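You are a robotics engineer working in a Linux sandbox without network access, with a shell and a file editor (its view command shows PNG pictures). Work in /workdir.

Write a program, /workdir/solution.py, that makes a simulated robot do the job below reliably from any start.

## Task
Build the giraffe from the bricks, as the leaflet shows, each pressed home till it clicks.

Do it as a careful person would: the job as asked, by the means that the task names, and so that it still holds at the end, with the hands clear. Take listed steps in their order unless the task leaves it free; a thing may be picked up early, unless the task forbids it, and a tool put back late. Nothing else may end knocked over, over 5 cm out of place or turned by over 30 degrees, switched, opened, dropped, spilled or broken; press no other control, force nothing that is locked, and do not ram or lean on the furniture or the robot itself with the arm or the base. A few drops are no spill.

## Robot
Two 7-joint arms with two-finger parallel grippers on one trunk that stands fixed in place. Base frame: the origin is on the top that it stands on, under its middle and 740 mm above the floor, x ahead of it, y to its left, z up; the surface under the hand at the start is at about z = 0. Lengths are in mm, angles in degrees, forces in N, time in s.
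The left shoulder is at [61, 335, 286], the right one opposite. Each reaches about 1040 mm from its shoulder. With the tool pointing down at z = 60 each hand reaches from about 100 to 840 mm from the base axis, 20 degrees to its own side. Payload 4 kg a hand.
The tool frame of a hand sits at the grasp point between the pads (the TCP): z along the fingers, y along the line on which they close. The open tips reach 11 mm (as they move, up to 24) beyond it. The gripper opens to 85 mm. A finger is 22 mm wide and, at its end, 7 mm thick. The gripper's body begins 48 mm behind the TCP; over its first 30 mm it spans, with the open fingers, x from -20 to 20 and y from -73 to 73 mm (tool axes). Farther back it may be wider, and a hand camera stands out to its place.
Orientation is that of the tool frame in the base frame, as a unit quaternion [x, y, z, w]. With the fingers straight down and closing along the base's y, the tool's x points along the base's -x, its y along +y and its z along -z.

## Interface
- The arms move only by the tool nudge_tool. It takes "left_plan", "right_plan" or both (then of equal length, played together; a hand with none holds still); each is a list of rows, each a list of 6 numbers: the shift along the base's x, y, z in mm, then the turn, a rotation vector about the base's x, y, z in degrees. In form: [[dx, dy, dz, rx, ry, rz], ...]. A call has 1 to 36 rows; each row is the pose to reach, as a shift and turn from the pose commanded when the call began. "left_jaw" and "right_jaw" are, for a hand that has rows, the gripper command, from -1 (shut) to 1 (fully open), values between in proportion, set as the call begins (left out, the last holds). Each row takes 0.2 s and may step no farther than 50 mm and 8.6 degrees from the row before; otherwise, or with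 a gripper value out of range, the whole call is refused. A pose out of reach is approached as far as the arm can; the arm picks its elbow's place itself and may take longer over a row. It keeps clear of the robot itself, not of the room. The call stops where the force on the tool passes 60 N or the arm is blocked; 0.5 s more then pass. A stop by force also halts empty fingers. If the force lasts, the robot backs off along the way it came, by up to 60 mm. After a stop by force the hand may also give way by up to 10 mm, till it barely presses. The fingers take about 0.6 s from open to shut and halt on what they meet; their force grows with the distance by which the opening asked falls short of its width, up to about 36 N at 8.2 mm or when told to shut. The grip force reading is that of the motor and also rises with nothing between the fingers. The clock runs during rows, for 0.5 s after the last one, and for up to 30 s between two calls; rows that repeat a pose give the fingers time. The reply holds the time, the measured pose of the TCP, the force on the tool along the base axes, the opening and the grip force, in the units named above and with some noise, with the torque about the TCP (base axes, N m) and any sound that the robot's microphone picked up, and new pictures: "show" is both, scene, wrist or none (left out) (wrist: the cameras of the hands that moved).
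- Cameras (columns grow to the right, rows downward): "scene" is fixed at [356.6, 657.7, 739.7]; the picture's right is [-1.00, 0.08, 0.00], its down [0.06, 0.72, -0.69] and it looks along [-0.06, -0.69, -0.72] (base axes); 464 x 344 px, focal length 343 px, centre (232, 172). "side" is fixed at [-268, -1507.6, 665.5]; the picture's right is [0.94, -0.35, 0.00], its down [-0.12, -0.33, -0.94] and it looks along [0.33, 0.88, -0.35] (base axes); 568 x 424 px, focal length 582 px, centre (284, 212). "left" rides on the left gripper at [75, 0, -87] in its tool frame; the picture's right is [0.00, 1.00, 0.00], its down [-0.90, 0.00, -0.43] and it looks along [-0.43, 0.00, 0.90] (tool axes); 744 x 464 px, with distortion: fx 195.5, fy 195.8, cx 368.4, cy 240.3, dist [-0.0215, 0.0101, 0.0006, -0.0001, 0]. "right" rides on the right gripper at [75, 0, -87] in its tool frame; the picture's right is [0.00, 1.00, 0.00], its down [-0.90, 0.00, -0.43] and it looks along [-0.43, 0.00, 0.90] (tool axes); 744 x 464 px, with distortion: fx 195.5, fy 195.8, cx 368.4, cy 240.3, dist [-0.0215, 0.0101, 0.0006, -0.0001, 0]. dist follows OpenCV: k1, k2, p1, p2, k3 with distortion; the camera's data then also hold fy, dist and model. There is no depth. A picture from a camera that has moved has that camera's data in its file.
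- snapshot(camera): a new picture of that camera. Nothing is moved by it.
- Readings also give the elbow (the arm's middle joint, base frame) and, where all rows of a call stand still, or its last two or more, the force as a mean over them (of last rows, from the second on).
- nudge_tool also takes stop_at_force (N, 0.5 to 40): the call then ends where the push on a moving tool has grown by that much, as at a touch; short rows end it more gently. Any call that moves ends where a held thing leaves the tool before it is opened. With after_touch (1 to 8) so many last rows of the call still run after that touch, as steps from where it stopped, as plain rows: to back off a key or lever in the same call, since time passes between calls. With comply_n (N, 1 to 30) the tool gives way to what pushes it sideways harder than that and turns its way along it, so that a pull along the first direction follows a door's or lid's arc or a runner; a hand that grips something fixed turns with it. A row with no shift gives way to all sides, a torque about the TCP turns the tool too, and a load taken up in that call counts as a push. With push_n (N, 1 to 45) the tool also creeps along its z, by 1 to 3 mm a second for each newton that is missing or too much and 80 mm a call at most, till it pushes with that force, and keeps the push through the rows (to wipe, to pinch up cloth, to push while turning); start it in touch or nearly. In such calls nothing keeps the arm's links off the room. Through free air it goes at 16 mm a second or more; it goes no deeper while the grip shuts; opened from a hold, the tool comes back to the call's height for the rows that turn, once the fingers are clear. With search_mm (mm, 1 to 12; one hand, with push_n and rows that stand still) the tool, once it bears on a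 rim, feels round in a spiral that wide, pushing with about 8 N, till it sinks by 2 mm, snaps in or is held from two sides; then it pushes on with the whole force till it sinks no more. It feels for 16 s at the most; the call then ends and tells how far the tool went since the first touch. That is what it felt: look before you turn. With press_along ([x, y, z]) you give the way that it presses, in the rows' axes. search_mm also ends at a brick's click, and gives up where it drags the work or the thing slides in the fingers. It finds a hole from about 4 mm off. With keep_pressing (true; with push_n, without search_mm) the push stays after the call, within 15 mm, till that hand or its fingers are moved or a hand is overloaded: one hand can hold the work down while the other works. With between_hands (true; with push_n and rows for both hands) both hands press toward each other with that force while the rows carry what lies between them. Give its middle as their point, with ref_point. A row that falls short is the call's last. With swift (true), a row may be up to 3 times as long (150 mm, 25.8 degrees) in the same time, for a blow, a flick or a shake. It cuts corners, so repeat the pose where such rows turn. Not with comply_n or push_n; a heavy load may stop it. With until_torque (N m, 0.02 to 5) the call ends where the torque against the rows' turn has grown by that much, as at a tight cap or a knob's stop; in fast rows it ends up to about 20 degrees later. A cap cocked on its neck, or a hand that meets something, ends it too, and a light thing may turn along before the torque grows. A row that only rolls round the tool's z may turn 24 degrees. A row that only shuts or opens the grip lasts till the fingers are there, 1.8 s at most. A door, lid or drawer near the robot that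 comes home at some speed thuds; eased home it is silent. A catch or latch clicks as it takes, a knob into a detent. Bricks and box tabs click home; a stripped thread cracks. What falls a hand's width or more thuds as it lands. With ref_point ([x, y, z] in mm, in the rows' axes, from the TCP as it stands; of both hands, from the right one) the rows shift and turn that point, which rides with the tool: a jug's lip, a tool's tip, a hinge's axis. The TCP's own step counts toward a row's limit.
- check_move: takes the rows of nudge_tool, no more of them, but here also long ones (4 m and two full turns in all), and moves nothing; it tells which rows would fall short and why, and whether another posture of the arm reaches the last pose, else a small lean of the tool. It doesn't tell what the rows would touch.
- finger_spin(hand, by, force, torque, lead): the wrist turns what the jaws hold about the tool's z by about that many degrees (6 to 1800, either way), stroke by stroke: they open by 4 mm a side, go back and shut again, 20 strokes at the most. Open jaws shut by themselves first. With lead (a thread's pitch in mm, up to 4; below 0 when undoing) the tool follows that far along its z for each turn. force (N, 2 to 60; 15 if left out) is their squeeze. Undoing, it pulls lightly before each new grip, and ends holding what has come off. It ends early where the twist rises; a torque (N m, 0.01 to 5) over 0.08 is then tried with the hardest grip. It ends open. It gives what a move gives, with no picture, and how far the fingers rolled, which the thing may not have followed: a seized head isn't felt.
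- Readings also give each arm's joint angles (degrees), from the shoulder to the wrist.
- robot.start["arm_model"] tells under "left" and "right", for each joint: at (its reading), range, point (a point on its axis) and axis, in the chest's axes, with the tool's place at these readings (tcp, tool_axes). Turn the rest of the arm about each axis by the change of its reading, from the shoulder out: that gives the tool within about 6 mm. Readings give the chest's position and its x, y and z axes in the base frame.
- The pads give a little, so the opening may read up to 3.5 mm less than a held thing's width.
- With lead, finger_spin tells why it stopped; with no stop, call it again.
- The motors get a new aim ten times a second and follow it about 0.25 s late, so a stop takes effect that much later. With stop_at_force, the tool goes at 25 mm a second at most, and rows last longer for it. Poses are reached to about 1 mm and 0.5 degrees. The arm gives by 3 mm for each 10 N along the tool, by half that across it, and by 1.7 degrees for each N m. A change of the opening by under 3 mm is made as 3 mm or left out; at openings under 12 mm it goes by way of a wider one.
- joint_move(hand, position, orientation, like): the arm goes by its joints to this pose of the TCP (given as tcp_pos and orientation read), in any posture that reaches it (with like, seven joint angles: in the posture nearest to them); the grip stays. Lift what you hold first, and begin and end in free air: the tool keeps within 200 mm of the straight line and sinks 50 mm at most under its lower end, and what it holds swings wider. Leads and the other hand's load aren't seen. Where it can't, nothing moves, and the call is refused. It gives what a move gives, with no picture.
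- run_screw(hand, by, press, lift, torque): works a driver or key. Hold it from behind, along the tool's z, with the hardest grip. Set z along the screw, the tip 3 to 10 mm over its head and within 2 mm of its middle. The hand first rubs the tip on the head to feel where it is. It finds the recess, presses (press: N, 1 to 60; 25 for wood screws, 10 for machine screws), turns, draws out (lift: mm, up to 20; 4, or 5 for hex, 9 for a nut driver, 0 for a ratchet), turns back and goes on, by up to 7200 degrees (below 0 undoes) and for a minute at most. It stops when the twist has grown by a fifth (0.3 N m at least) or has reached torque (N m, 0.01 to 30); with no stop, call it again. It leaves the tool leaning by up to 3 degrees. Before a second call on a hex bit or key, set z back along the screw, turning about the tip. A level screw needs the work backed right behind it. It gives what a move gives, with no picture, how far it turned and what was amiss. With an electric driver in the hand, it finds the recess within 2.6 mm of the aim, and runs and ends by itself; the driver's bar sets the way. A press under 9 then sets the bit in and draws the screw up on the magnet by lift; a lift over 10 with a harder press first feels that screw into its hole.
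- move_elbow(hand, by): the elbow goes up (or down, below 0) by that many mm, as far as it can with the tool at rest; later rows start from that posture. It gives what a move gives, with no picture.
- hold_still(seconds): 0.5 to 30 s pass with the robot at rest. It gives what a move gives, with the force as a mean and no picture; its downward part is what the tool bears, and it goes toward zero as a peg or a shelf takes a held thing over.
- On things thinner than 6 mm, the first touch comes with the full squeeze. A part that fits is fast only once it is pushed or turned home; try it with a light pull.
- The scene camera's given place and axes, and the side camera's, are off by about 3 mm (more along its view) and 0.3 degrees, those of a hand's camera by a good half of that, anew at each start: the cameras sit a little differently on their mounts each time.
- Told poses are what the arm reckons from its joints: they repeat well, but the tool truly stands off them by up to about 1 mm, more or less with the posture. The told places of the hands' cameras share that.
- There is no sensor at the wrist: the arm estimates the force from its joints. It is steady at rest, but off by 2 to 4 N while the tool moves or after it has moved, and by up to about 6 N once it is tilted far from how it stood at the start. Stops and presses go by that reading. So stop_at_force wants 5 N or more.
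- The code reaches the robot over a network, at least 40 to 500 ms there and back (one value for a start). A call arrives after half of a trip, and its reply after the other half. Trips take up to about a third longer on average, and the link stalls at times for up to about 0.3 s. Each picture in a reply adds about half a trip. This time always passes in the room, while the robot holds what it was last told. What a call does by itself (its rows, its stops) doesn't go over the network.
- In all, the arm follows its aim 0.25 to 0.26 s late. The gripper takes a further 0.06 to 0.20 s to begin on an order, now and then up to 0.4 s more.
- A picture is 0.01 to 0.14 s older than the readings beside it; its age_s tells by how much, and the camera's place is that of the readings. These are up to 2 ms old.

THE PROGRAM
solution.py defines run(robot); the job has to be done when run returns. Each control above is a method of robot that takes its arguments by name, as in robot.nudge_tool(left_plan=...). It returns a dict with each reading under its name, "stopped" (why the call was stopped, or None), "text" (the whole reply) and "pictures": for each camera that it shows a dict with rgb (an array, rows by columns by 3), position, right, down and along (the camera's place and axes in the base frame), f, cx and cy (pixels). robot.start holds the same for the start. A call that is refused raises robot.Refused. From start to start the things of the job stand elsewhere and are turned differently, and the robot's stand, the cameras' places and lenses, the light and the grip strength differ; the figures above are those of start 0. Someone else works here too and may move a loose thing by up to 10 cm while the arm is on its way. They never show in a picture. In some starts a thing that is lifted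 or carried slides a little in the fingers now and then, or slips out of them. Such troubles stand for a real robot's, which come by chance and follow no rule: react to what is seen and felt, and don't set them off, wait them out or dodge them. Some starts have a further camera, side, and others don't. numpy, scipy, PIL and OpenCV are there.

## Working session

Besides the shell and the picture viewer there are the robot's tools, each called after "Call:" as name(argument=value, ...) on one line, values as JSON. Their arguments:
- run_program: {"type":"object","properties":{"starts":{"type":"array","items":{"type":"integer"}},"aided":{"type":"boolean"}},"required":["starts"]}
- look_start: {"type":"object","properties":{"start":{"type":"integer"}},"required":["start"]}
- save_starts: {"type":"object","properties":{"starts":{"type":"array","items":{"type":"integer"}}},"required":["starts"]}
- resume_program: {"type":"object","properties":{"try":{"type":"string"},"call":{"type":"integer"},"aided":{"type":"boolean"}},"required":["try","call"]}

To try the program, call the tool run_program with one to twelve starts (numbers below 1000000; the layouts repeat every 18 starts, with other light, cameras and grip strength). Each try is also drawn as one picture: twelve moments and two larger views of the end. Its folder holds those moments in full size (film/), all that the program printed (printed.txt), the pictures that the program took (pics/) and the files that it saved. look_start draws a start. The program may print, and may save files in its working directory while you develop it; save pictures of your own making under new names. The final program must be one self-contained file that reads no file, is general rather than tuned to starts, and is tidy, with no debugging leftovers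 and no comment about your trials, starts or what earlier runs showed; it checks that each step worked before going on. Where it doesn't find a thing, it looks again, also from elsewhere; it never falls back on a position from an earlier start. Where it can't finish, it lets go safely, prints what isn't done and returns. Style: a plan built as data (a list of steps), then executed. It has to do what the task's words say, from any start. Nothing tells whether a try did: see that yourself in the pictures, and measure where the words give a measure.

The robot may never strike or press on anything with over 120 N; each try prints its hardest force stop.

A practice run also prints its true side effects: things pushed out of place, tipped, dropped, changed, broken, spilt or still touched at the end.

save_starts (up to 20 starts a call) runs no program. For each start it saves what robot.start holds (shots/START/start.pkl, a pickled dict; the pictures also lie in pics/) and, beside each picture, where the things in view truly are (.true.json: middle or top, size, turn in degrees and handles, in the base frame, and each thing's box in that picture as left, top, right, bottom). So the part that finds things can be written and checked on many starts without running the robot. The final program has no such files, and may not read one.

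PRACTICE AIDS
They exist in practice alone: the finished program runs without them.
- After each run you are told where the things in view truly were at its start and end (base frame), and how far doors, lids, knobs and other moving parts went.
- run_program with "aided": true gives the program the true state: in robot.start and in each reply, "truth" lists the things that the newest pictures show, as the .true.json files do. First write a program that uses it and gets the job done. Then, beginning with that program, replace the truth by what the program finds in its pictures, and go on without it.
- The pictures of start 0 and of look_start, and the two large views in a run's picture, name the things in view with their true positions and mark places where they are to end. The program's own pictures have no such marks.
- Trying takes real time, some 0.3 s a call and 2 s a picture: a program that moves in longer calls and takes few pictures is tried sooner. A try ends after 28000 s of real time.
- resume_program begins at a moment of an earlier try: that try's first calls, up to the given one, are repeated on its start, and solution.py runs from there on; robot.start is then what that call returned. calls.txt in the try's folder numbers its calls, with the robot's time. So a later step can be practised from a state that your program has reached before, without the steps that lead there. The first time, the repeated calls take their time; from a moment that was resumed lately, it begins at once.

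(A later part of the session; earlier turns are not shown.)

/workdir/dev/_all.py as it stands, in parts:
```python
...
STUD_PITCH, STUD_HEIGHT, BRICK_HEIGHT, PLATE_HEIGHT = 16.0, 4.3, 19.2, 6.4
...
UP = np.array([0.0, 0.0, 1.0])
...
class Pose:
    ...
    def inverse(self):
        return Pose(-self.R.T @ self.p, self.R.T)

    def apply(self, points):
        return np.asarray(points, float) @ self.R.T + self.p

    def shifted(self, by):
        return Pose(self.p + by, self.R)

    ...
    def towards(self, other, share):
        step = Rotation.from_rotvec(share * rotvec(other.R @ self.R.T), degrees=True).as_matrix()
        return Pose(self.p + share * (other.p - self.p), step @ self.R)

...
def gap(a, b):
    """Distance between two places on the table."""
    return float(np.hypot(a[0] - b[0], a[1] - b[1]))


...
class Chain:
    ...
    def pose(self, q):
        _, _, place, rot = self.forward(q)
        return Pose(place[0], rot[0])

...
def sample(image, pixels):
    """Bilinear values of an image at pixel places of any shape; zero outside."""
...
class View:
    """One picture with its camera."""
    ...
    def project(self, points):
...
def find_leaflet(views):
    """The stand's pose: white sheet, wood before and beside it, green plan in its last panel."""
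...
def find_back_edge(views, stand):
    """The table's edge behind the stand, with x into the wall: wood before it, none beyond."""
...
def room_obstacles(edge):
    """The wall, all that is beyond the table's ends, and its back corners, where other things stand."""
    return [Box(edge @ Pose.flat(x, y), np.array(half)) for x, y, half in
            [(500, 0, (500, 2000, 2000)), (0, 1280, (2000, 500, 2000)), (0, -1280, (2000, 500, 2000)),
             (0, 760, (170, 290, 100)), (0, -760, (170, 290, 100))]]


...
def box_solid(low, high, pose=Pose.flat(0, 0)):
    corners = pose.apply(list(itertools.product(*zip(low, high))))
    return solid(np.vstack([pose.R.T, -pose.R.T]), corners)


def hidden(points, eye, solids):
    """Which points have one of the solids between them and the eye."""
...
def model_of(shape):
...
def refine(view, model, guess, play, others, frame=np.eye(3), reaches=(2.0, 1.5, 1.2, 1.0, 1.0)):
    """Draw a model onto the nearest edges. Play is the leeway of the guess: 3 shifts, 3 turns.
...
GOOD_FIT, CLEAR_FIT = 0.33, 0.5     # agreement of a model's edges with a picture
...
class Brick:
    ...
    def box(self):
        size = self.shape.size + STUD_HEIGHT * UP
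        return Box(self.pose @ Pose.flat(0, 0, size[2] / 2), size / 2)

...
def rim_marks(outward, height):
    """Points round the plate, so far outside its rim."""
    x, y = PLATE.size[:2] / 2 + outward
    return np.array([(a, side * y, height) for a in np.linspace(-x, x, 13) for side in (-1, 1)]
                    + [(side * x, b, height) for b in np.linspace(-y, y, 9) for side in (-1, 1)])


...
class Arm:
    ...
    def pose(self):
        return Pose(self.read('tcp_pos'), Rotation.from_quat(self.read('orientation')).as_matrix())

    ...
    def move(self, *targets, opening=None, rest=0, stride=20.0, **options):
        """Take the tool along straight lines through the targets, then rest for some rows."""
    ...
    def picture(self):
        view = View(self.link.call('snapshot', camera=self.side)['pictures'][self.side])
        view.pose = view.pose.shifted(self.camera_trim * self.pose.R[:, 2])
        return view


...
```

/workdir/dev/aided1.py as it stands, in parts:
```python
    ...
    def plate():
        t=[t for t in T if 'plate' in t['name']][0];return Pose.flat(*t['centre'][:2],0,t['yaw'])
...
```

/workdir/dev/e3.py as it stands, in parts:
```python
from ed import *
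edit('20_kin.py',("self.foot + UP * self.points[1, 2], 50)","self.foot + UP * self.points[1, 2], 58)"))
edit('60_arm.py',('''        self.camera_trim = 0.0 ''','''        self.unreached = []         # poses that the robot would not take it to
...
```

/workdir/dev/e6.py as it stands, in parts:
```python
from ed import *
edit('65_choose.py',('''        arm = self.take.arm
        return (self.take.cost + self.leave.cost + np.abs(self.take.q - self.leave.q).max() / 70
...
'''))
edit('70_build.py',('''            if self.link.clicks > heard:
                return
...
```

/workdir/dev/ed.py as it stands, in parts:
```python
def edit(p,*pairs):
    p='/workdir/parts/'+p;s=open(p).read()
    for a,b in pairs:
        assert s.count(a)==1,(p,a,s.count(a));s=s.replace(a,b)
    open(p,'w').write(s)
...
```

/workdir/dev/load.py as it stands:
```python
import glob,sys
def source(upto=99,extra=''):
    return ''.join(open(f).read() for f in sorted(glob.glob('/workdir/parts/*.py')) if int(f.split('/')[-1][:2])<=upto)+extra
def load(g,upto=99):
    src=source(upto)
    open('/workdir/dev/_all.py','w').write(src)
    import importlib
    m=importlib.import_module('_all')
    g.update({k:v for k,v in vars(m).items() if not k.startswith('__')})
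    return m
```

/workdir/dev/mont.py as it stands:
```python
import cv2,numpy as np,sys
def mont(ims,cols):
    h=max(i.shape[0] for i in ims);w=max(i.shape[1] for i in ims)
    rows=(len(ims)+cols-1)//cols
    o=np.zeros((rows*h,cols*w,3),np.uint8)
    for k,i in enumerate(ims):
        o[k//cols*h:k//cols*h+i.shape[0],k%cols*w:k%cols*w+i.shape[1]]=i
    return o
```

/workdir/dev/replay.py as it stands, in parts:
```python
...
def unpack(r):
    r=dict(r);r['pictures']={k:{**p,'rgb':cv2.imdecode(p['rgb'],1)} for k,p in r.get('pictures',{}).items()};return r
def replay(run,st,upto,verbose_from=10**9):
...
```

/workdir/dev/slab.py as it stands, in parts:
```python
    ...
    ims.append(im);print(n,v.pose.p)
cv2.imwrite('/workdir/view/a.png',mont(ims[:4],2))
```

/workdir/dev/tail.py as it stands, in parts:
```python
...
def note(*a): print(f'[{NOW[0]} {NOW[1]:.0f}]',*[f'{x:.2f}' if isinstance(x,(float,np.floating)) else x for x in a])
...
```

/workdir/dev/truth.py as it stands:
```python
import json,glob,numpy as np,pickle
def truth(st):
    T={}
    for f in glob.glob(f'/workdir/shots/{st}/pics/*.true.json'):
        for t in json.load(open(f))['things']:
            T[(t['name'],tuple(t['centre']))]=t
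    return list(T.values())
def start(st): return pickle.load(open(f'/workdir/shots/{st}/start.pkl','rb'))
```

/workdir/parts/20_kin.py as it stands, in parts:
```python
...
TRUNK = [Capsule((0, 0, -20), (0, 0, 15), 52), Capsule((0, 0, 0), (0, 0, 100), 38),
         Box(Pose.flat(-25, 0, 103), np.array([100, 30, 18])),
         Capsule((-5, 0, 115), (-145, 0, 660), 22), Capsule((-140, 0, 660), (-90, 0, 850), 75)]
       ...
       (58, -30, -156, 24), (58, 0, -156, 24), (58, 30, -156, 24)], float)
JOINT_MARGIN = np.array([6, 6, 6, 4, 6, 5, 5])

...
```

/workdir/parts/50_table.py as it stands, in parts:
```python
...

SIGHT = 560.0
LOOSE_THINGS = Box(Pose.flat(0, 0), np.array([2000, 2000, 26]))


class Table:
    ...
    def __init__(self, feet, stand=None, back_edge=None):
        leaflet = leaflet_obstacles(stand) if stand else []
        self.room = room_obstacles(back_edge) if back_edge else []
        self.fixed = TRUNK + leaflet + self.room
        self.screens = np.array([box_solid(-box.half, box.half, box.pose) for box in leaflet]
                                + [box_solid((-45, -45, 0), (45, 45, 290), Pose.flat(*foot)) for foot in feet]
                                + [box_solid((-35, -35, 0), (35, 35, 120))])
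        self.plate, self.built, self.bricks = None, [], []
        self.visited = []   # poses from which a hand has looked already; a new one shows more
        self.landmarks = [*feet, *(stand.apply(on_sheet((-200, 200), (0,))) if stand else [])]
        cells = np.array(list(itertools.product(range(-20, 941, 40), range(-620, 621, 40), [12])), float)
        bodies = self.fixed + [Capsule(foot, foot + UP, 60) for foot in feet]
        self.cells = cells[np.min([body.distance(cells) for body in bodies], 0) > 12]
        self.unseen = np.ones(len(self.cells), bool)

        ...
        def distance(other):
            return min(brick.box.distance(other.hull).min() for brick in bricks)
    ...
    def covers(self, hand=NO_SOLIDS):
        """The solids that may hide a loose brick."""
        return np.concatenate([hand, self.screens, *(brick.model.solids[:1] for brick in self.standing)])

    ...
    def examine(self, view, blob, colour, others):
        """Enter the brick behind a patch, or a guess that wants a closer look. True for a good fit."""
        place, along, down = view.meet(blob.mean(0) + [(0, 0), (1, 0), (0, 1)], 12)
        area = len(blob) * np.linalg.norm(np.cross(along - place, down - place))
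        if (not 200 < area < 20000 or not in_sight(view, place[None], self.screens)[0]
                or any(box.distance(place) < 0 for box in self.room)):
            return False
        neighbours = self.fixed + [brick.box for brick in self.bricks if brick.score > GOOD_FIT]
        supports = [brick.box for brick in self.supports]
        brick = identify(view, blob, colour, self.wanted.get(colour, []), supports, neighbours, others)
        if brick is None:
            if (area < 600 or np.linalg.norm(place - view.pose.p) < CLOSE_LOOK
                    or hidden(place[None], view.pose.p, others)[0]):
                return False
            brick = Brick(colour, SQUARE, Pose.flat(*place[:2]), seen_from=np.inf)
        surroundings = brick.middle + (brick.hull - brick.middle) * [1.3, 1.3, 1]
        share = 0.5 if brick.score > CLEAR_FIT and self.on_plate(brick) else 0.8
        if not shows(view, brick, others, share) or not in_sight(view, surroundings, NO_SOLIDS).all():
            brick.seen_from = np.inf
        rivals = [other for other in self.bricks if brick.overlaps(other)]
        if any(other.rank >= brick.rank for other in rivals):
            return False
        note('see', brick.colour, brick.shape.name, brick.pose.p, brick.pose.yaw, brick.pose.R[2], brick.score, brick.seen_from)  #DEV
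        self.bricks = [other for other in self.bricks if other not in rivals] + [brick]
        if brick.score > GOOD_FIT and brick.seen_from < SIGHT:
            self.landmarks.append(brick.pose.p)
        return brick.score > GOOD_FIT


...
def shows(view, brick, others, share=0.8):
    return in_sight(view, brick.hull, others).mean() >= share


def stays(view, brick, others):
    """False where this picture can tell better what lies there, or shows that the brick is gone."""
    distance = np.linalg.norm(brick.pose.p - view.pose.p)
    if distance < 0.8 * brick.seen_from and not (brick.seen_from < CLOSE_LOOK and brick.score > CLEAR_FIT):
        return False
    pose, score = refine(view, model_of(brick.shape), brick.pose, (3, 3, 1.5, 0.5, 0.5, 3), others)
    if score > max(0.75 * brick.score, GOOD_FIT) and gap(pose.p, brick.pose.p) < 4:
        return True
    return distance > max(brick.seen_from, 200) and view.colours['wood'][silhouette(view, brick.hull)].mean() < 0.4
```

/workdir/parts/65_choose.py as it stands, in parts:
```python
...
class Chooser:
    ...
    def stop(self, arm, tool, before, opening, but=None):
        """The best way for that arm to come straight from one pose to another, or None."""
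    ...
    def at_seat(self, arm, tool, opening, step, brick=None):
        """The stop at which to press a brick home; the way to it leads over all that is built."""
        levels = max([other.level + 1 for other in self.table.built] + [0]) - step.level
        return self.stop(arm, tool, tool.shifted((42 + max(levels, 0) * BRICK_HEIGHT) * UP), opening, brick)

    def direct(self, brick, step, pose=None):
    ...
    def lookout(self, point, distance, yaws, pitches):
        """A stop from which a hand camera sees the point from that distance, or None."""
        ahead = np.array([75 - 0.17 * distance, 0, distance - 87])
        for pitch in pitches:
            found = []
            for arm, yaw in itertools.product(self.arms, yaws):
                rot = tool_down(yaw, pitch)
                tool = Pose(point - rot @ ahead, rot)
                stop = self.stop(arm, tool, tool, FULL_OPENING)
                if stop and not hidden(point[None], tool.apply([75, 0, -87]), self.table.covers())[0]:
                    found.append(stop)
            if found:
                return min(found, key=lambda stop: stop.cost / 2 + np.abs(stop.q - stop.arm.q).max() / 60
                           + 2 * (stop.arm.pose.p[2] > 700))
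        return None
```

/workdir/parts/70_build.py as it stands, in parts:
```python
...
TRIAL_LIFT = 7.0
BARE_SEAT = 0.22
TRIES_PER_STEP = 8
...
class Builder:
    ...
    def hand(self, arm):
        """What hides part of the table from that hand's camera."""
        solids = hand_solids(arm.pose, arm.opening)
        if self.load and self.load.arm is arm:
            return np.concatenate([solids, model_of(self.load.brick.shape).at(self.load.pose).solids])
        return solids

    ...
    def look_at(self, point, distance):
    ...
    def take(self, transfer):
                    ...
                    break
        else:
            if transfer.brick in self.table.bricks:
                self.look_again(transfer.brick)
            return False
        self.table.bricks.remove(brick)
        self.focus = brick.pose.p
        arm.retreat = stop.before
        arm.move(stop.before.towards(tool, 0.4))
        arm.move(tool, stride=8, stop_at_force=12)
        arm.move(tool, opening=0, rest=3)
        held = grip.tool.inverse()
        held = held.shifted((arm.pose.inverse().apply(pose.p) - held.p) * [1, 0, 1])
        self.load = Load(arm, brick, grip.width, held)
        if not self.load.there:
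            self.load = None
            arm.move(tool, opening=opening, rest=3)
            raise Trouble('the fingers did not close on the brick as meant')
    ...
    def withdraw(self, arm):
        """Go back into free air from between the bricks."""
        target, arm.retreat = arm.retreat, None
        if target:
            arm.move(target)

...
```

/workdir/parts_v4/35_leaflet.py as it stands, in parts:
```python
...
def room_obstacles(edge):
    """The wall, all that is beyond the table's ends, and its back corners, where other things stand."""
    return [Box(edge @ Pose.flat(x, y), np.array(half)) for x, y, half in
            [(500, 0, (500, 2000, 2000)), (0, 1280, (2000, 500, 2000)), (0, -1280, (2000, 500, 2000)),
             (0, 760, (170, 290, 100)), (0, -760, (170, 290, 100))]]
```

```bash
cd /workdir/dev; cat > duck.py <<'E'
from replay import *
from truth import *
from mont import mont
M.note=lambda *a:0
ims=[]
for n in range(18):
    s=start(n);T=truth(n)
    V={k:M.View(p) for k,p in s['pictures'].items()};views=list(V.values())
    st=M.find_leaflet(views);e=M.find_back_edge(views,st)
    # top view mosaic
    xs,ys=np.meshgrid(np.arange(1300,-300,-4),np.arange(1000,-1000,-4),indexing='ij')
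    P=np.dstack([xs,ys,0*xs+10]).astype(float)
    out=np.zeros(xs.shape+(3,),np.float32);best=np.full(xs.shape,1e9)
    for k,v in V.items():
        px=v.project(P);loc=(P-v.pose.p)@v.pose.R
        ok=(loc[...,2]>20)&((px>0)&(px<v.size-1)).all(-1)&(np.hypot(loc[...,0],loc[...,1])<2.3*loc[...,2])
        im=M.sample(v.rgb,px);d=np.linalg.norm(loc,axis=2)/v.focal[0]*(1+3*(im.max(-1)<70))
        use=ok&(d<best);out[use]=im[use];best[use]=d[use]
    im=np.ascontiguousarray(np.uint8(out)[...,::-1])
    f=lambda p:(int((1000-p[1])/4),int((1300-p[0])/4))
    for b in M.room_obstacles(e)[3:]:
        c=b.pose.apply(np.array([(-1,-1,0),(1,-1,0),(1,1,0),(-1,1,0)])*b.half)
        cv2.polylines(im,[np.int32([f(p) for p in c])],True,(0,0,255))
    for t in T: cv2.circle(im,f(t['centre']),3,(255,0,0),1)
    cv2.putText(im,str(n),(4,20),0,0.7,(255,255,255),2);ims.append(im)
    B=e.inverse().apply(np.array([t['centre'] for t in T]))
    print(n,'edge',e.p,round(e.yaw),'base in edge',e.inverse().p,'bricks x',B[:,0].min().round(),B[:,0].max().round(),'y',B[:,1].min().round(),B[:,1].max().round())
cv2.imwrite('/workdir/view/a.png',mont(ims[:9],3));cv2.imwrite('/workdir/view/b.png',mont(ims[9:],3))
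E
OMP_NUM_THREADS=1 python duck.py | cut -c1-200
```

```text
0 edge [777.   1.   0.] 0 base in edge [-777.   -1.    0.] bricks x -676.0 -318.0 y -394.0 338.0
1 edge [778. -78.   0.] 0 base in edge [-778.   78.    0.] bricks x -751.0 -282.0 y -245.0 472.0
2 edge [730.   0.   0.] 0 base in edge [-730.    0.    0.] bricks x -646.0 -326.0 y -271.0 397.0
3 edge [732. 126.   0.] 0 base in edge [-732. -126.    0.] bricks x -675.0 -263.0 y -394.0 292.0
4 edge [780.  57.   0.] 0 base in edge [-780.  -57.    0.] bricks x -688.0 -209.0 y -384.0 488.0
5 edge [ 726. -211.    0.] 0 base in edge [-726.  211.    0.] bricks x -600.0 -287.0 y -277.0 350.0
6 edge [728.  72.   0.] 0 base in edge [-728.  -72.    0.] bricks x -708.0 -285.0 y -467.0 335.0
7 edge [ 731. -122.    0.] 0 base in edge [-731.  122.    0.] bricks x -686.0 -283.0 y -206.0 509.0
8 edge [780. 145.   0.] 0 base in edge [-780. -145.    0.] bricks x -614.0 -285.0 y -358.0 376.0
9 edge [ 725. -139.    0.] 0 base in edge [-725.  139.    0.] bricks x -668.0 -292.0 y -407.0 325.0
10 edge [518. 433.   0.] 90 base in edge [-433.  518.    0.] bricks x -741.0 -274.0 y -259.0 450.0
11 edge [782. -78.   0.] 0 base in edge [-782.   78.    0.] bricks x -735.0 -239.0 y -293.0 474.0
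12 edge [778. -58.   0.] 0 base in edge [-778.   58.    0.] bricks x -656.0 -280.0 y -332.0 468.0
13 edge [780. 131.   0.] 0 base in edge [-780. -131.    0.] bricks x -661.0 -308.0 y -482.0 280.0
14 edge [777. -21.   0.] 0 base in edge [-777.   21.    0.] bricks x -672.0 -304.0 y -144.0 551.0
15 edge [781. -93.   0.] 0 base in edge [-781.   93.    0.] bricks x -578.0 -291.0 y -230.0 368.0
16 edge [ 491. -431.    0.] -90 base in edge [-431. -491.    0.] bricks x -739.0 -276.0 y -328.0 409.0
17 edge [ 580. -422.    0.] -90 base in edge [-422. -580.    0.] bricks x -662.0 -267.0 y -445.0 259.0
```

View /workdir/view/a.png

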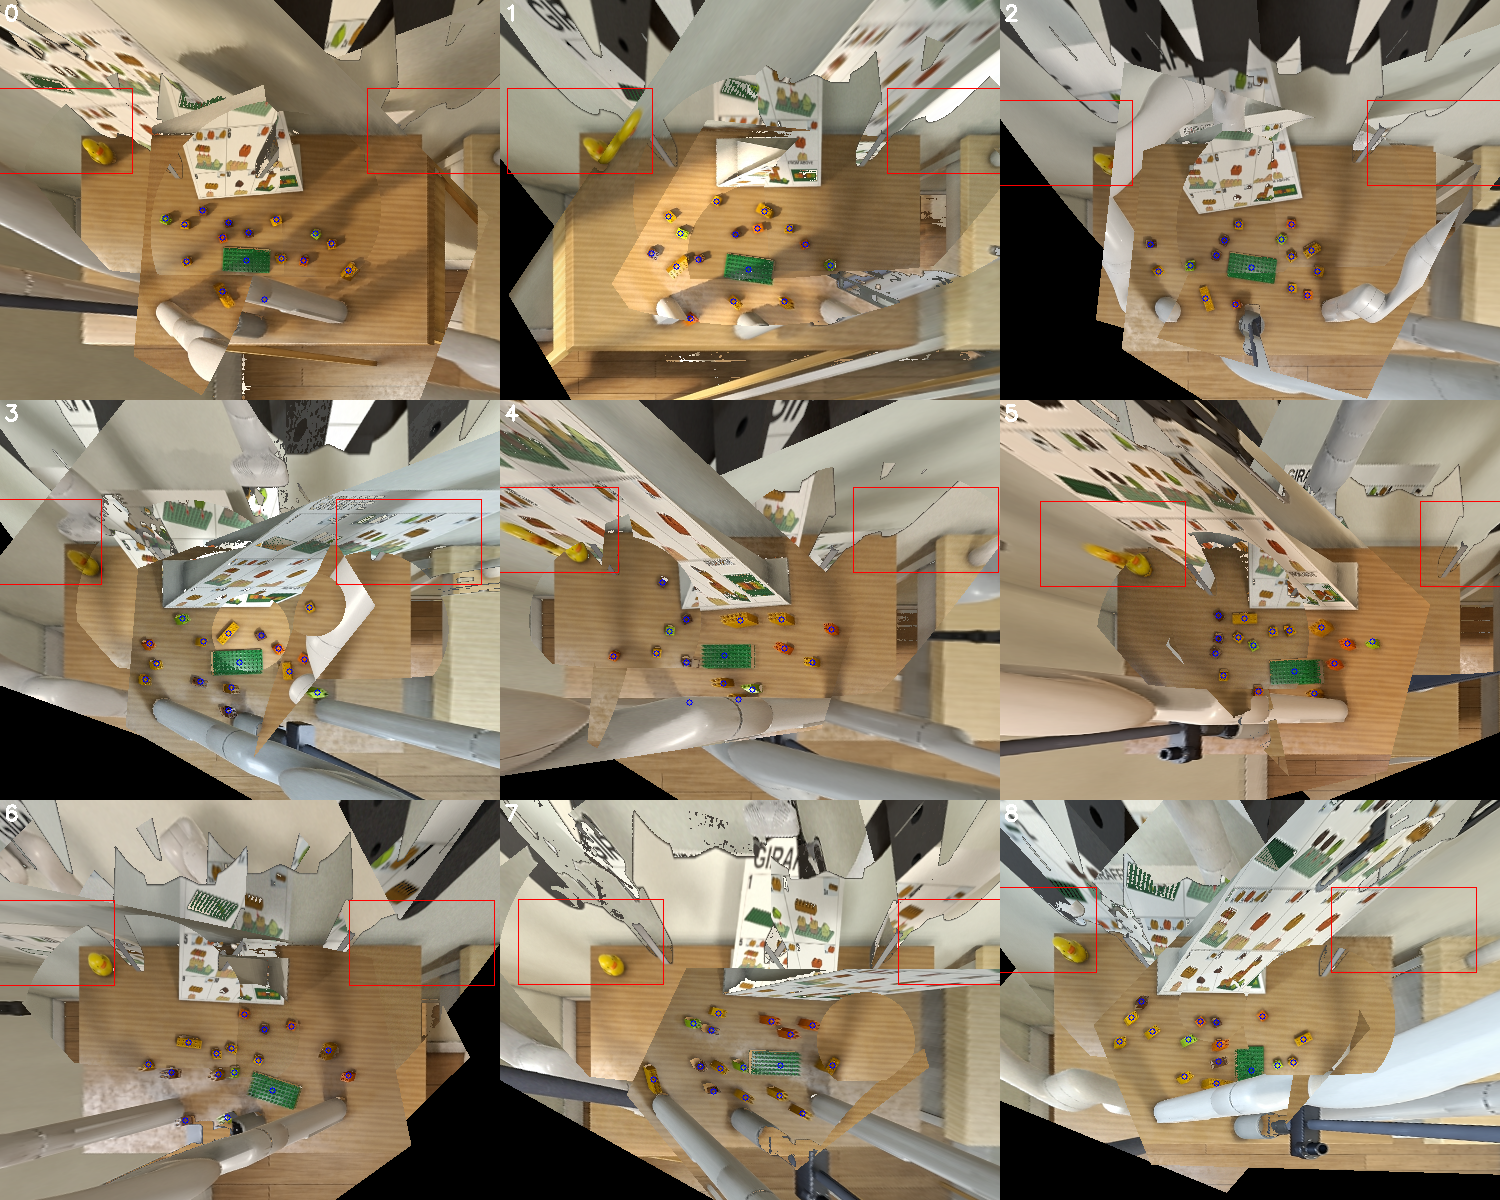

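View /workdir/view/b.png

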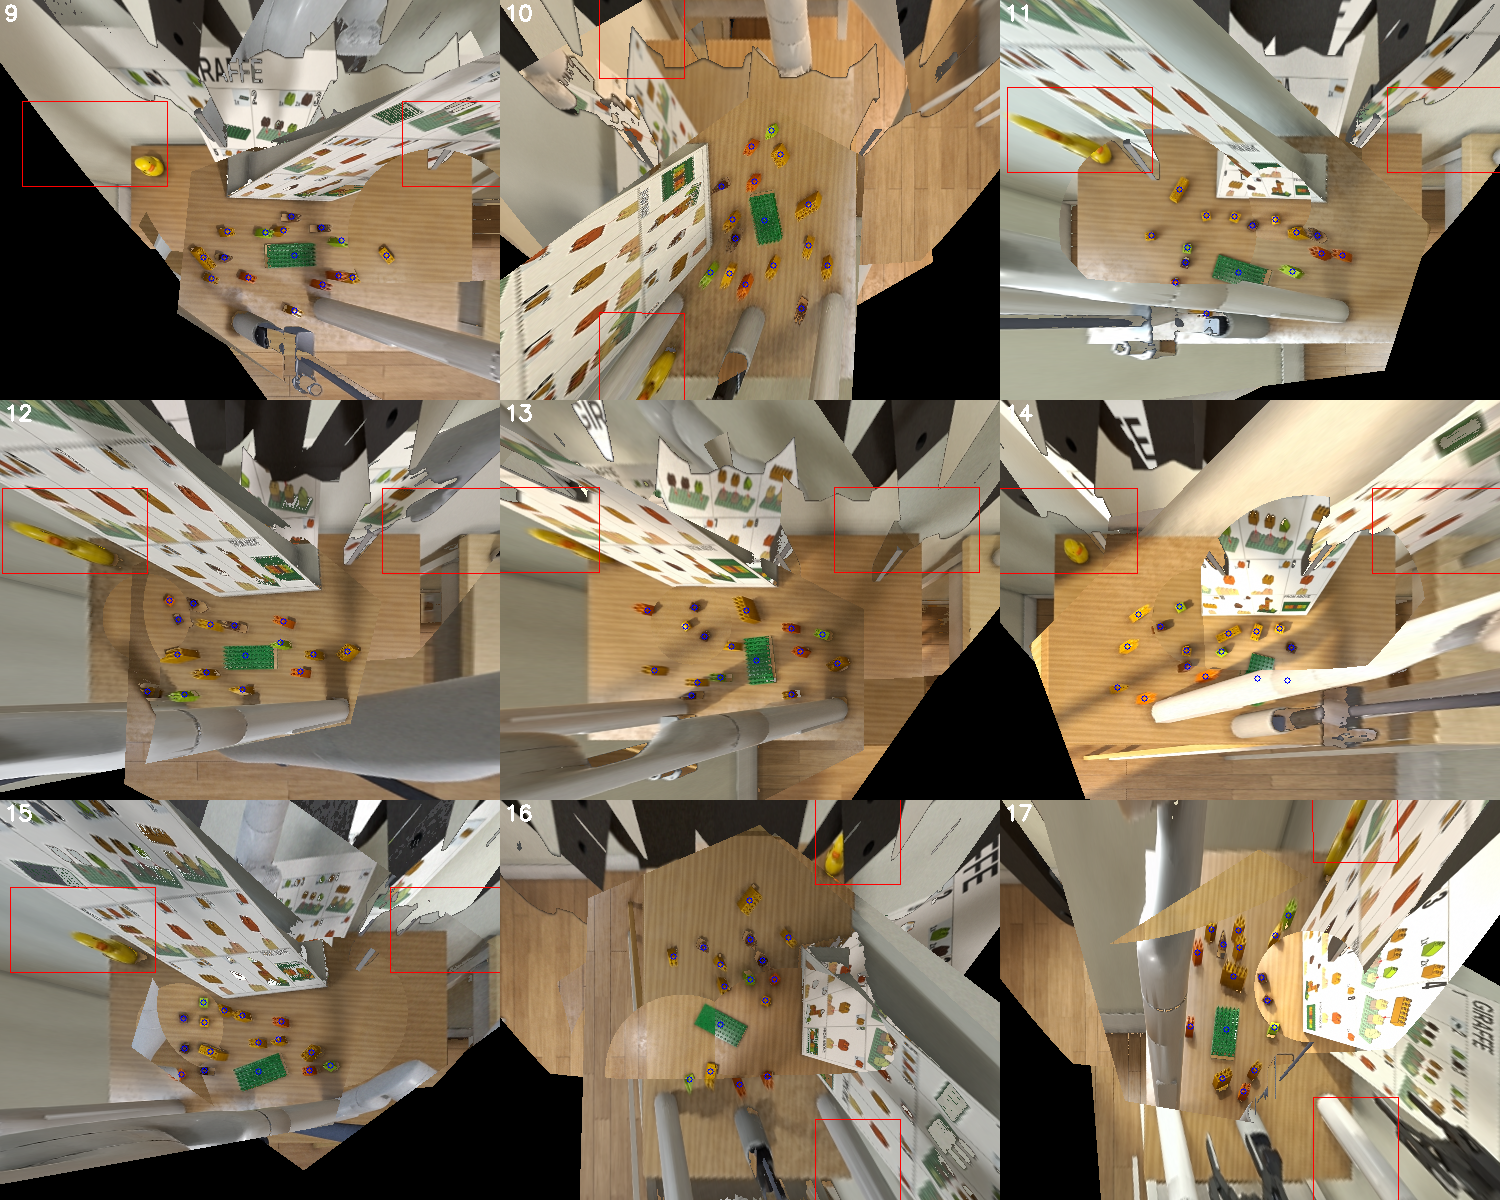

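```bash
cd /workdir; cp -r parts parts_v5; cd dev; cat > e1.py <<'E'
from ed import *
edit('35_leaflet.py',("(0, 760, (170, 290, 100)), (0, -760, (170, 290, 100))]]","(0, 670, (150, 300, 100)), (0, -670, (150, 300, 100))]]"))
edit('50_table.py',
("""        self.room = room_obstacles(back_edge) if back_edge else []
        self.fixed = TRUNK + leaflet + self.room
""","""        self.fixed = TRUNK + leaflet + (room_obstacles(back_edge) if back_edge else [])
"""),
("""                                + [box_solid((-35, -35, 0), (35, 35, 120))])
""","""                                + [box_solid(*corners) for corners in TRUNK_SCREENS])
"""),
("any(box.distance(place) < 0 for box in self.room)","any(body.distance(place) < 0 for body in self.fixed)"),
("""SIGHT = 560.0
""","""SIGHT = 560.0
TRUNK_SCREENS = [((-35, -35, 0), (35, 35, 120)), ((-125, -28, 88), (72, 28, 103))]
"""),
("""    pose, score = refine(view, model_of(brick.shape), brick.pose, (3, 3, 1.5, 0.5, 0.5, 3), others)
    if score > max(0.75 * brick.score, GOOD_FIT) and gap(pose.p, brick.pose.p) < 4:
        return True
""","""    if fit_in_place(view, brick, others) > max(0.75 * brick.score, GOOD_FIT):
        return True
"""),
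("""def stays(view""",'''def fit_in_place(view, brick, others):
    """How well the picture shows the brick where it is believed to lie."""
    pose, score = refine(view, model_of(brick.shape), brick.pose, (3, 3, 1.5, 0.5, 0.5, 3), others)
    return score if gap(pose.p, brick.pose.p) < 4 else 0.0


def stays(view'''))
edit('20_kin.py',("JOINT_MARGIN =","HAND_CAMERA = np.array([75.0, 0, -87])\nJOINT_MARGIN ="))
edit('65_choose.py',
("""        return self.stop(arm, tool, tool.shifted((42 + max(levels, 0) * BRICK_HEIGHT) * UP), opening, brick)
""","""        stop = self.stop(arm, tool, tool.shifted((42 + max(levels, 0) * BRICK_HEIGHT) * UP), opening, brick)
        screened = hidden(self.table.plate.apply(rim_marks(0, 5)), tool.apply(HAND_CAMERA), self.table.screens)
        return stop and replace(stop, cost=stop.cost + 15 * screened.mean())
"""),
("ahead = np.array([75 - 0.17 * distance, 0, distance - 87])","ahead = HAND_CAMERA + distance * np.array([-0.17, 0, 1])"),
("tool.apply([75, 0, -87])","tool.apply(HAND_CAMERA)"))
edit('70_build.py',("BARE_SEAT = 0.22","BARE_SEAT = 0.09"),
("""        arm.move(stop.before.towards(tool, 0.4))
        arm.move(tool, stride=8""","""        arm.move(stop.before.towards(tool, 0.4), rest=1)
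        view, others = arm.picture(), self.table.covers(self.hand(arm))
        note('last look', shows(view, brick, others, 0.5), fit_in_place(view, brick, others), brick.score)  #DEV
        if shows(view, brick, others, 0.5) and fit_in_place(view, brick, others) < brick.score / 3:
            self.withdraw(arm)
            self.look_at(brick.middle, 200)
            return False
        arm.move(tool, stride=8"""))
E
python e1.py; cd ..; dev/make.sh; (OMP_NUM_THREADS=1 python dev/dry.py 0 1 2 3 4 5 6 7 8 > /tmp/d1.txt 2>&1 & OMP_NUM_THREADS=1 python dev/dry.py 9 10 11 12 13 14 15 16 17 > /tmp/d2.txt 2>&1; wait); cat /tmp/d1.txt /tmp/d2.txt | cut -c1-200 | head -70
```

```text
2254 solution.py
Traceback (most recent call last):
  File "/workdir/dev/dry.py", line 36, in <module>
    W=[arm.q]+w;c=min(arm.chain.clearance(np.linspace(u,v,40),B,tb.room[:3]).min() for u,v in zip(W,W[1:]))
                  ~~~^^^^^^^^^^^^^^^^^^^^^^^^^^^^^^^^^^^^^^^^^^^^^^^^^^^^^^^^^^^^^^^^^^^^^^^^^^^^^^^^^^^^^^
  File "/workdir/dev/dry.py", line 36, in <genexpr>
    W=[arm.q]+w;c=min(arm.chain.clearance(np.linspace(u,v,40),B,tb.room[:3]).min() for u,v in zip(W,W[1:]))
                                                                ^^^^^^^
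AttributeError: 'Table' object has no attribute 'room'
Traceback (most recent call last):
  File "/workdir/dev/dry.py", line 36, in <module>
    W=[arm.q]+w;c=min(arm.chain.clearance(np.linspace(u,v,40),B,tb.room[:3]).min() for u,v in zip(W,W[1:]))
                  ~~~^^^^^^^^^^^^^^^^^^^^^^^^^^^^^^^^^^^^^^^^^^^^^^^^^^^^^^^^^^^^^^^^^^^^^^^^^^^^^^^^^^^^^^
  File "/workdir/dev/dry.py", line 36, in <genexpr>
    W=[arm.q]+w;c=min(arm.chain.clearance(np.linspace(u,v,40),B,tb.room[:3]).min() for u,v in zip(W,W[1:]))
                                                                ^^^^^^^
AttributeError: 'Table' object has no attribute 'room'
```

```bash
cd /workdir; sed -i 's/tb.room\[:3\]/tb.fixed[-5:-2]/' dev/dry.py; grep -n "\.room" dev/*.py parts/*.py | grep -v _all; (OMP_NUM_THREADS=1 python dev/dry.py 0 1 2 3 4 5 6 7 8 > /tmp/d1.txt 2>&1 & OMP_NUM_THREADS=1 python dev/dry.py 9 10 11 12 13 14 15 16 17 > /tmp/d2.txt 2>&1; wait); cat /tmp/d1.txt /tmp/d2.txt | cut -c1-200 | head -70
```

```text
dev/duck.py:21:    for b in M.room_obstacles(e)[3:]:
dev/e1.py:4:("""        self.room = room_obstacles(back_edge) if back_edge else []
dev/e1.py:5:        self.fixed = TRUNK + leaflet + self.room
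dev/e1.py:11:("any(box.distance(place) < 0 for box in self.room)","any(body.distance(place) < 0 for body in self.fixed)"),
0 Lx Lx Lx Lx L L R R L L L R L8x L8 R 5
1 Lx R8 R R R16 L R R R L L L R16x L R 6
2 Lx Lx Rx Rx L L R R L L Lx Rx R16x L L 5
3 Rx R8 R R R (l20) R R R R R8 L R8 Lx L L 6
4 Rx R R R R8 R8 R R R16 L R R16x Lx L L 6
5 Lx Lx Lx Lx Lx R L L L L L8 (l40) L8 L8x L L 9
6 Lx R8 R8 Lx Lx L L L L R L R8 L8 L (r40) L 8
7 Lx Rx R Lx Lx L (l40) L L L R R R16x R L R 9
8 Rx L L Lx L L R R L R R L L L R 3
9 Lx Lx Lx Lx Lx L8 R R R R L L8 L8x R R 4
10 L L R Rx Rx R8 R R R L L L L8x R R 5
11 Rx Rx Rx Rx Rx L L L L L L8 L R8x R R 4
12 Lx Lx (r20) Rx Rx Rx R R R R8 L L R16x L L8 L 6
13 L L R R R L L L L L L R8x L L R8 4
14 R Lx L8 Lx L L R R L16 R L L (l40) L L R 5
15 Rx R Lx Lx Lx L R R R R Rx Rx Lx L R 3
16 Rx R8 R R R R (l40) R R L L L R R R L 4
17 wall3 R Rx R16 Rx R16x R R R R8 L L L8x L8 R L 5
```

Call:
run_program(starts=[47,49,50,56,57,71], aided=true)

```text
start 47: the program ran to its end; ended at 691 s after 387 calls; force stops 0; side effects: none; picture: runs/023_start47/film.png
truly, at the start (base frame, mm): green base plate middle [212.0, 46.0, 5.0], turned -107.0 degrees; brown two-by-two brick middle [360.0, -270.0, 12.0], turned -152.0 degrees; brown two-by-two brick middle [252.0, 258.0, 12.0], turned 75.0 degrees; light green two-by-two brick middle [310.0, 250.0, 12.0], turned 170.0 degrees; yellow two-by-two brick middle [47.0, 176.0, 12.0], turned 88.0 degrees; yellow two-by-two brick middle [360.0, 396.0, 12.0], turned -173.0 degrees; light green two-by-two sloped brick middle [216.0, -171.0, 12.0], turned -134.0 degrees; yellow two-by-six brick middle [543.0, 281.0, 12.0], turned 150.0 degrees; yellow two-by-two sloped brick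 middle [421.0, -102.0, 12.0], turned 96.0 degrees; orange two-by-two brick middle [288.0, -285.0, 12.0], turned 21.0 degrees; yellow two-by-two brick middle [439.0, 175.0, 12.0], turned -168.0 degrees; orange two-by-two brick middle [279.0, -372.0, 12.0], turned -5.0 degrees; yellow two-by-two brick middle [435.0, 61.0, 12.0], turned 157.0 degrees; orange two-by-two brick middle [172.0, 298.0, 12.0], turned 2.0 degrees; yellow two-by-four brick middle [371.0, -184.0, 12.0], turned -84.0 degrees; brown two-by-two sloped brick middle [399.0, -11.0, 12.0], turned 151.0 degrees
truly, at the end (base frame, mm): green base plate middle [207.0, 48.0, 5.0], turned -106.0 degrees; brown two-by-two brick middle [207.0, 48.0, 18.0], turned -106.0 degrees; brown two-by-two brick middle [189.0, -14.0, 18.0], turned 74.0 degrees; light green two-by-two brick middle [225.0, 109.0, 18.0], turned 164.0 degrees; yellow two-by-two brick middle [189.0, -14.0, 37.0], turned 74.0 degrees; yellow two-by-two brick middle [207.0, 48.0, 114.0], turned 164.0 degrees; light green two-by-two sloped brick middle [224.0, 109.0, 37.0], turned 74.0 degrees; yellow two-by-six brick middle [198.0, 17.0, 57.0], turned 74.0 degrees; yellow two-by-two sloped brick middle [189.0, -14.0, 76.0], turned -106.0 degrees; orange two-by-two brick middle [207.0, 48.0, 95.0], turned 74.0 degrees; yellow two-by-two brick middle [207.0, 48.0, 76.0], turned 164.0 degrees; orange two-by-two brick middle [198.0, 17.0, 76.0], turned 74.0 degrees; yellow two-by-two brick middle [207.0, 48.0, 37.0], turned 164.0 degrees; orange two-by-two brick middle [207.0, 48.0, 133.0], turned -16.0 degrees; yellow two-by-four brick middle [212.0, 63.0, 153.0], turned -106.0 degrees; brown two-by-two sloped brick middle [207.0, 47.0, 172.0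], turned 74.0 degrees

start 49: the program ran to its end; ended at 917 s after 424 calls; force stops 0; side effects: none; picture: runs/023_start49/film.png
truly, at the start (base frame, mm): green base plate middle [260.0, -24.0, 5.0], turned -174.0 degrees; brown two-by-two brick middle [354.0, 181.0, 12.0], turned -26.0 degrees; brown two-by-two brick middle [472.0, 223.0, 12.0], turned 67.0 degrees; light green two-by-two brick middle [190.0, 119.0, 12.0], turned -93.0 degrees; yellow two-by-two brick middle [218.0, 381.0, 12.0], turned -112.0 degrees; yellow two-by-two brick middle [316.0, 76.0, 12.0], turned 2.0 degrees; light green two-by-two sloped brick middle [363.0, -291.0, 12.0], turned -113.0 degrees; yellow two-by-six brick middle [460.0, 13.0, 12.0], turned -159.0 degrees; yellow two-by-two sloped brick middle [396.0, 257.0, 12.0], turned 125.0 degrees; orange two-by-two brick middle [293.0, -203.0, 12.0], turned -35.0 degrees; yellow two-by-two brick middle [170.0, 212.0, 12.0], turned -92.0 degrees; orange two-by-two brick middle [388.0, -164.0, 12.0], turned -89.0 degrees; yellow two-by-two brick middle [122.0, -164.0, 12.0], turned -78.0 degrees; orange two-by-two brick middle [460.0, 411.0, 12.0], turned -135.0 degrees; yellow two-by-four brick middle [245.0, -351.0, 12.0], turned 121.0 degrees; brown two-by-two sloped brick middle [119.0, 236.0, 12.0], turned -3.0 degrees
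truly, at the end (base frame, mm): green base plate middle [266.0, -30.0, 5.0], turned -171.0 degrees; brown two-by-two brick middle [266.0, -30.0, 18.0], turned -81.0 degrees; brown two-by-two brick middle [203.0, -40.0, 18.0], turned 9.0 degrees; light green two-by-two brick middle [329.0, -20.0, 18.0], turned -81.0 degrees; yellow two-by-two brick middle [266.0, -30.0, 114.0], turned -81.0 degrees; yellow two-by-two brick middle [203.0, -40.0, 37.0], turned 9.0 degrees; light green two-by-two sloped brick middle [329.0, -20.0, 37.0], turned 9.0 degrees; yellow two-by-six brick middle [234.0, -35.0, 57.0], turned -171.0 degrees; yellow two-by-two sloped brick middle [203.0, -40.0, 76.0], turned -171.0 degrees; orange two-by-two brick middle [234.0, -35.0, 76.0], turned 9.0 degrees; yellow two-by-two brick middle [266.0, -30.0, 37.0], turned -81.0 degrees; orange two-by-two brick middle [266.0, -30.0, 95.0], turned -81.0 degrees; yellow two-by-two brick middle [266.0, -30.0, 76.0], turned -81.0 degrees; orange two-by-two brick middle [266.0, -30.0, 133.0], turned 99.0 degrees; yellow two-by-four brick middle [282.0, -27.0, 153.0], turned 9.0 degrees; brown two-by-two sloped brick middle [266.0, -29.0, 172.0], turned 10.0 degrees

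start 50: the program ran to its end; ended at 989 s after 462 calls; force stops 0; side effects: none; picture: runs/023_start50/film.png
truly, at the start (base frame, mm): green base plate middle [185.0, -30.0, 5.0], turned 166.0 degrees; brown two-by-two brick middle [310.0, -165.0, 12.0], turned -114.0 degrees; brown two-by-two brick middle [395.0, 359.0, 12.0], turned 12.0 degrees; light green two-by-two brick middle [473.0, 281.0, 12.0], turned 29.0 degrees; yellow two-by-two brick middle [299.0, 256.0, 12.0], turned -99.0 degrees; yellow two-by-two brick middle [313.0, 491.0, 12.0], turned -94.0 degrees; light green two-by-two sloped brick middle [294.0, 113.0, 12.0], turned -146.0 degrees; yellow two-by-six brick middle [367.0, 85.0, 12.0], turned -64.0 degrees; yellow two-by-two sloped brick middle [149.0, 530.0, 12.0], turned 11.0 degrees; orange two-by-two brick middle [195.0, 177.0, 12.0], turned 165.0 degrees; yellow two-by-two brick middle [444.0, 446.0, 12.0], turned 121.0 degrees; orange two-by-two brick middle [178.0, -150.0, 12.0], turned -64.0 degrees; yellow two-by-two brick middle [387.0, -117.0, 12.0], turned -106.0 degrees; orange two-by-two brick middle [105.0, 421.0, 12.0], turned 171.0 degrees; yellow two-by-four brick middle [375.0, -26.0, 12.0], turned -19.0 degrees; brown two-by-two sloped brick middle [235.0, 252.0, 12.0], turned -175.0 degrees
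truly, at the end (base frame, mm): green base plate middle [187.0, -35.0, 5.0], turned 166.0 degrees; brown two-by-two brick middle [249.0, -50.0, 18.0], turned -104.0 degrees; brown two-by-two brick middle [187.0, -35.0, 18.0], turned -14.0 degrees; light green two-by-two brick middle [125.0, -20.0, 18.0], turned 76.0 degrees; yellow two-by-two brick middle [187.0, -35.0, 76.0], turned -104.0 degrees; yellow two-by-two brick middle [187.0, -35.0, 114.0], turned 166.0 degrees; light green two-by-two sloped brick middle [125.0, -20.0, 37.0], turned 166.0 degrees; yellow two-by-six brick middle [218.0, -43.0, 57.0], turned -14.0 degrees; yellow two-by-two sloped brick middle [249.0, -50.0, 76.0], turned -14.0 degrees; orange two-by-two brick middle [218.0, -43.0, 76.0], turned 166.0 degrees; yellow two-by-two brick middle [187.0, -35.0, 37.0], turned -14.0 degrees; orange two-by-two brick middle [187.0, -35.0, 95.0], turned -104.0 degrees; yellow two-by-two brick middle [249.0, -50.0, 37.0], turned -104.0 degrees; orange two-by-two brick middle [187.0, -35.0, 133.0], turned -104.0 degrees; yellow two-by-four brick middle [172.0, -31.0, 153.0], turned -14.0 degrees; brown two-by-two sloped brick middle [187.0, -35.0, 172.0], turned 166.0 degrees

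start 56: the program ran to its end; ended at 1154 s after 566 calls; force stops 0; side effects: none; picture: runs/023_start56/film.png
truly, at the start (base frame, mm): green base plate middle [229.0, -5.0, 5.0], turned 81.0 degrees; brown two-by-two brick middle [337.0, 104.0, 12.0], turned -117.0 degrees; brown two-by-two brick middle [322.0, 397.0, 12.0], turned 6.0 degrees; light green two-by-two brick middle [239.0, 240.0, 12.0], turned 3.0 degrees; yellow two-by-two brick middle [273.0, -165.0, 12.0], turned 40.0 degrees; yellow two-by-two brick middle [401.0, 47.0, 12.0], turned -4.0 degrees; light green two-by-two sloped brick middle [344.0, -125.0, 12.0], turned 57.0 degrees; yellow two-by-six brick middle [106.0, 177.0, 12.0], turned -162.0 degrees; yellow two-by-two sloped brick middle [148.0, -166.0, 12.0], turned -88.0 degrees; orange two-by-two brick middle [120.0, -228.0, 12.0], turned 89.0 degrees; yellow two-by-two brick middle [213.0, 368.0, 12.0], turned -147.0 degrees; orange two-by-two brick middle [404.0, -164.0, 12.0], turned -99.0 degrees; yellow two-by-two brick middle [214.0, -271.0, 12.0], turned -98.0 degrees; orange two-by-two brick middle [84.0, 60.0, 12.0], turned 11.0 degrees; yellow two-by-four brick middle [298.0, -247.0, 12.0], turned -56.0 degrees; brown two-by-two sloped brick middle [278.0, 135.0, 12.0], turned -116.0 degrees
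truly, at the end (base frame, mm): green base plate middle [233.0, -7.0, 5.0], turned 81.0 degrees; brown two-by-two brick middle [223.0, -70.0, 18.0], turned 171.0 degrees; brown two-by-two brick middle [233.0, -7.0, 18.0], turned -9.0 degrees; light green two-by-two brick middle [243.0, 57.0, 18.0], turned -9.0 degrees; yellow two-by-two brick middle [223.0, -70.0, 37.0], turned 81.0 degrees; yellow two-by-two brick middle [233.0, -7.0, 76.0], turned -9.0 degrees; light green two-by-two sloped brick middle [243.0, 56.0, 37.0], turned 81.0 degrees; yellow two-by-six brick middle [228.0, -38.0, 57.0], turned 81.0 degrees; yellow two-by-two sloped brick middle [224.0, -70.0, 76.0], turned -99.0 degrees; orange two-by-two brick middle [234.0, -6.0, 133.0], turned 81.0 degrees; yellow two-by-two brick middle [233.0, -6.0, 114.0], turned 171.0 degrees; orange two-by-two brick middle [228.0, -38.0, 76.0], turned -99.0 degrees; yellow two-by-two brick middle [233.0, -7.0, 37.0], turned -99.0 degrees; orange two-by-two brick middle [233.0, -7.0, 95.0], turned -9.0 degrees; yellow two-by-four brick middle [236.0, 9.0, 153.0], turned -99.0 degrees; brown two-by-two sloped brick middle [234.0, -6.0, 172.0], turned 81.0 degrees

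start 57: the program ran to its end; ended at 717 s after 393 calls; force stops 0; side effects: none; picture: runs/023_start57/film.png
truly, at the start (base frame, mm): green base plate middle [252.0, 42.0, 5.0], turned 92.0 degrees; brown two-by-two brick middle [57.0, 85.0, 12.0], turned 19.0 degrees; brown two-by-two brick middle [174.0, 199.0, 12.0], turned 163.0 degrees; light green two-by-two brick middle [427.0, 269.0, 12.0], turned 30.0 degrees; yellow two-by-two brick middle [149.0, 74.0, 12.0], turned -178.0 degrees; yellow two-by-two brick middle [183.0, 418.0, 12.0], turned 179.0 degrees; light green two-by-two sloped brick middle [132.0, -268.0, 12.0], turned 135.0 degrees; yellow two-by-six brick middle [368.0, 87.0, 12.0], turned -43.0 degrees; yellow two-by-two sloped brick middle [335.0, 186.0, 12.0], turned -101.0 degrees; orange two-by-two brick middle [305.0, -115.0, 12.0], turned 125.0 degrees; yellow two-by-two brick middle [245.0, 373.0, 12.0], turned -167.0 degrees; orange two-by-two brick middle [263.0, -219.0, 12.0], turned -118.0 degrees; yellow two-by-two brick middle [469.0, -237.0, 12.0], turned 32.0 degrees; orange two-by-two brick middle [325.0, 403.0, 12.0], turned 127.0 degrees; yellow two-by-four brick middle [213.0, -156.0, 12.0], turned -175.0 degrees; brown two-by-two sloped brick middle [359.0, -44.0, 12.0], turned 120.0 degrees
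truly, at the end (base frame, mm): green base plate middle [254.0, 46.0, 5.0], turned 92.0 degrees; brown two-by-two brick middle [254.0, 46.0, 18.0], turned 2.0 degrees; brown two-by-two brick middle [256.0, -18.0, 18.0], turned -178.0 degrees; light green two-by-two brick middle [252.0, 110.0, 18.0], turned 2.0 degrees; yellow two-by-two brick middle [256.0, -18.0, 37.0], turned -178.0 degrees; yellow two-by-two brick middle [254.0, 46.0, 114.0], turned -178.0 degrees; light green two-by-two sloped brick middle [252.0, 110.0, 37.0], turned 92.0 degrees; yellow two-by-six brick middle [255.0, 14.0, 57.0], turned -88.0 degrees; yellow two-by-two sloped brick middle [256.0, -18.0, 76.0], turned -88.0 degrees; orange two-by-two brick middle [255.0, 14.0, 76.0], turned -178.0 degrees; yellow two-by-two brick middle [254.0, 46.0, 37.0], turned -178.0 degrees; orange two-by-two brick middle [254.0, 46.0, 95.0], turned -88.0 degrees; yellow two-by-two brick middle [254.0, 46.0, 76.0], turned 92.0 degrees; orange two-by-two brick middle [254.0, 46.0, 133.0], turned 92.0 degrees; yellow two-by-four brick middle [254.0, 62.0, 153.0], turned 92.0 degrees; brown two-by-two sloped brick middle [254.0, 46.0, 172.0], turned 92.0 degrees

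start 71: the program ran to its end; ended at 967 s after 486 calls; force stops 0; side effects: none; picture: runs/023_start71/film.png
truly, at the start (base frame, mm): green base plate middle [384.0, 96.0, 5.0], turned 174.0 degrees; brown two-by-two brick middle [590.0, -47.0, 12.0], turned 8.0 degrees; brown two-by-two brick middle [500.0, -68.0, 12.0], turned 144.0 degrees; light green two-by-two brick middle [839.0, -155.0, 12.0], turned -151.0 degrees; yellow two-by-two brick middle [709.0, 43.0, 12.0], turned -153.0 degrees; yellow two-by-two brick middle [778.0, 46.0, 12.0], turned 36.0 degrees; light green two-by-two sloped brick middle [392.0, -96.0, 12.0], turned 168.0 degrees; yellow two-by-six brick middle [595.0, 65.0, 12.0], turned 66.0 degrees; yellow two-by-two sloped brick middle [759.0, -102.0, 12.0], turned 78.0 degrees; orange two-by-two brick middle [394.0, 240.0, 12.0], turned 83.0 degrees; yellow two-by-two brick middle [782.0, 156.0, 12.0], turned 131.0 degrees; orange two-by-two brick middle [135.0, 25.0, 12.0], turned -9.0 degrees; yellow two-by-two brick middle [219.0, -17.0, 12.0], turned -137.0 degrees; orange two-by-two brick middle [691.0, 209.0, 12.0], turned 109.0 degrees; yellow two-by-four brick middle [187.0, 112.0, 12.0], turned -63.0 degrees; brown two-by-two sloped brick middle [721.0, 108.0, 12.0], turned -107.0 degrees
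truly, at the end (base frame, mm): green base plate middle [386.0, 98.0, 5.0], turned 175.0 degrees; brown two-by-two brick middle [386.0, 98.0, 18.0], turned -5.0 degrees; brown two-by-two brick middle [466.0, 91.0, 18.0], turned 175.0 degrees; light green two-by-two brick middle [322.0, 104.0, 18.0], turned -5.0 degrees; yellow two-by-two brick middle [386.0, 98.0, 37.0], turned -95.0 degrees; yellow two-by-two brick middle [386.0, 98.0, 76.0], turned -5.0 degrees; light green two-by-two sloped brick middle [322.0, 104.0, 37.0], turned 175.0 degrees; yellow two-by-six brick middle [418.0, 95.0, 57.0], turned -5.0 degrees; yellow two-by-two sloped brick middle [450.0, 93.0, 76.0], turned -5.0 degrees; orange two-by-two brick middle [418.0, 95.0, 76.0], turned 85.0 degrees; yellow two-by-two brick middle [386.0, 98.0, 114.0], turned 85.0 degrees; orange two-by-two brick middle [386.0, 98.0, 133.0], turned -5.0 degrees; yellow two-by-two brick middle [450.0, 93.0, 37.0], turned -95.0 degrees; orange two-by-two brick middle [386.0, 98.0, 95.0], turned 85.0 degrees; yellow two-by-four brick middle [370.0, 99.0, 153.0], turned -5.0 degrees; brown two-by-two sloped brick middle [386.0, 98.0, 172.0], turned 175.0 degrees
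```

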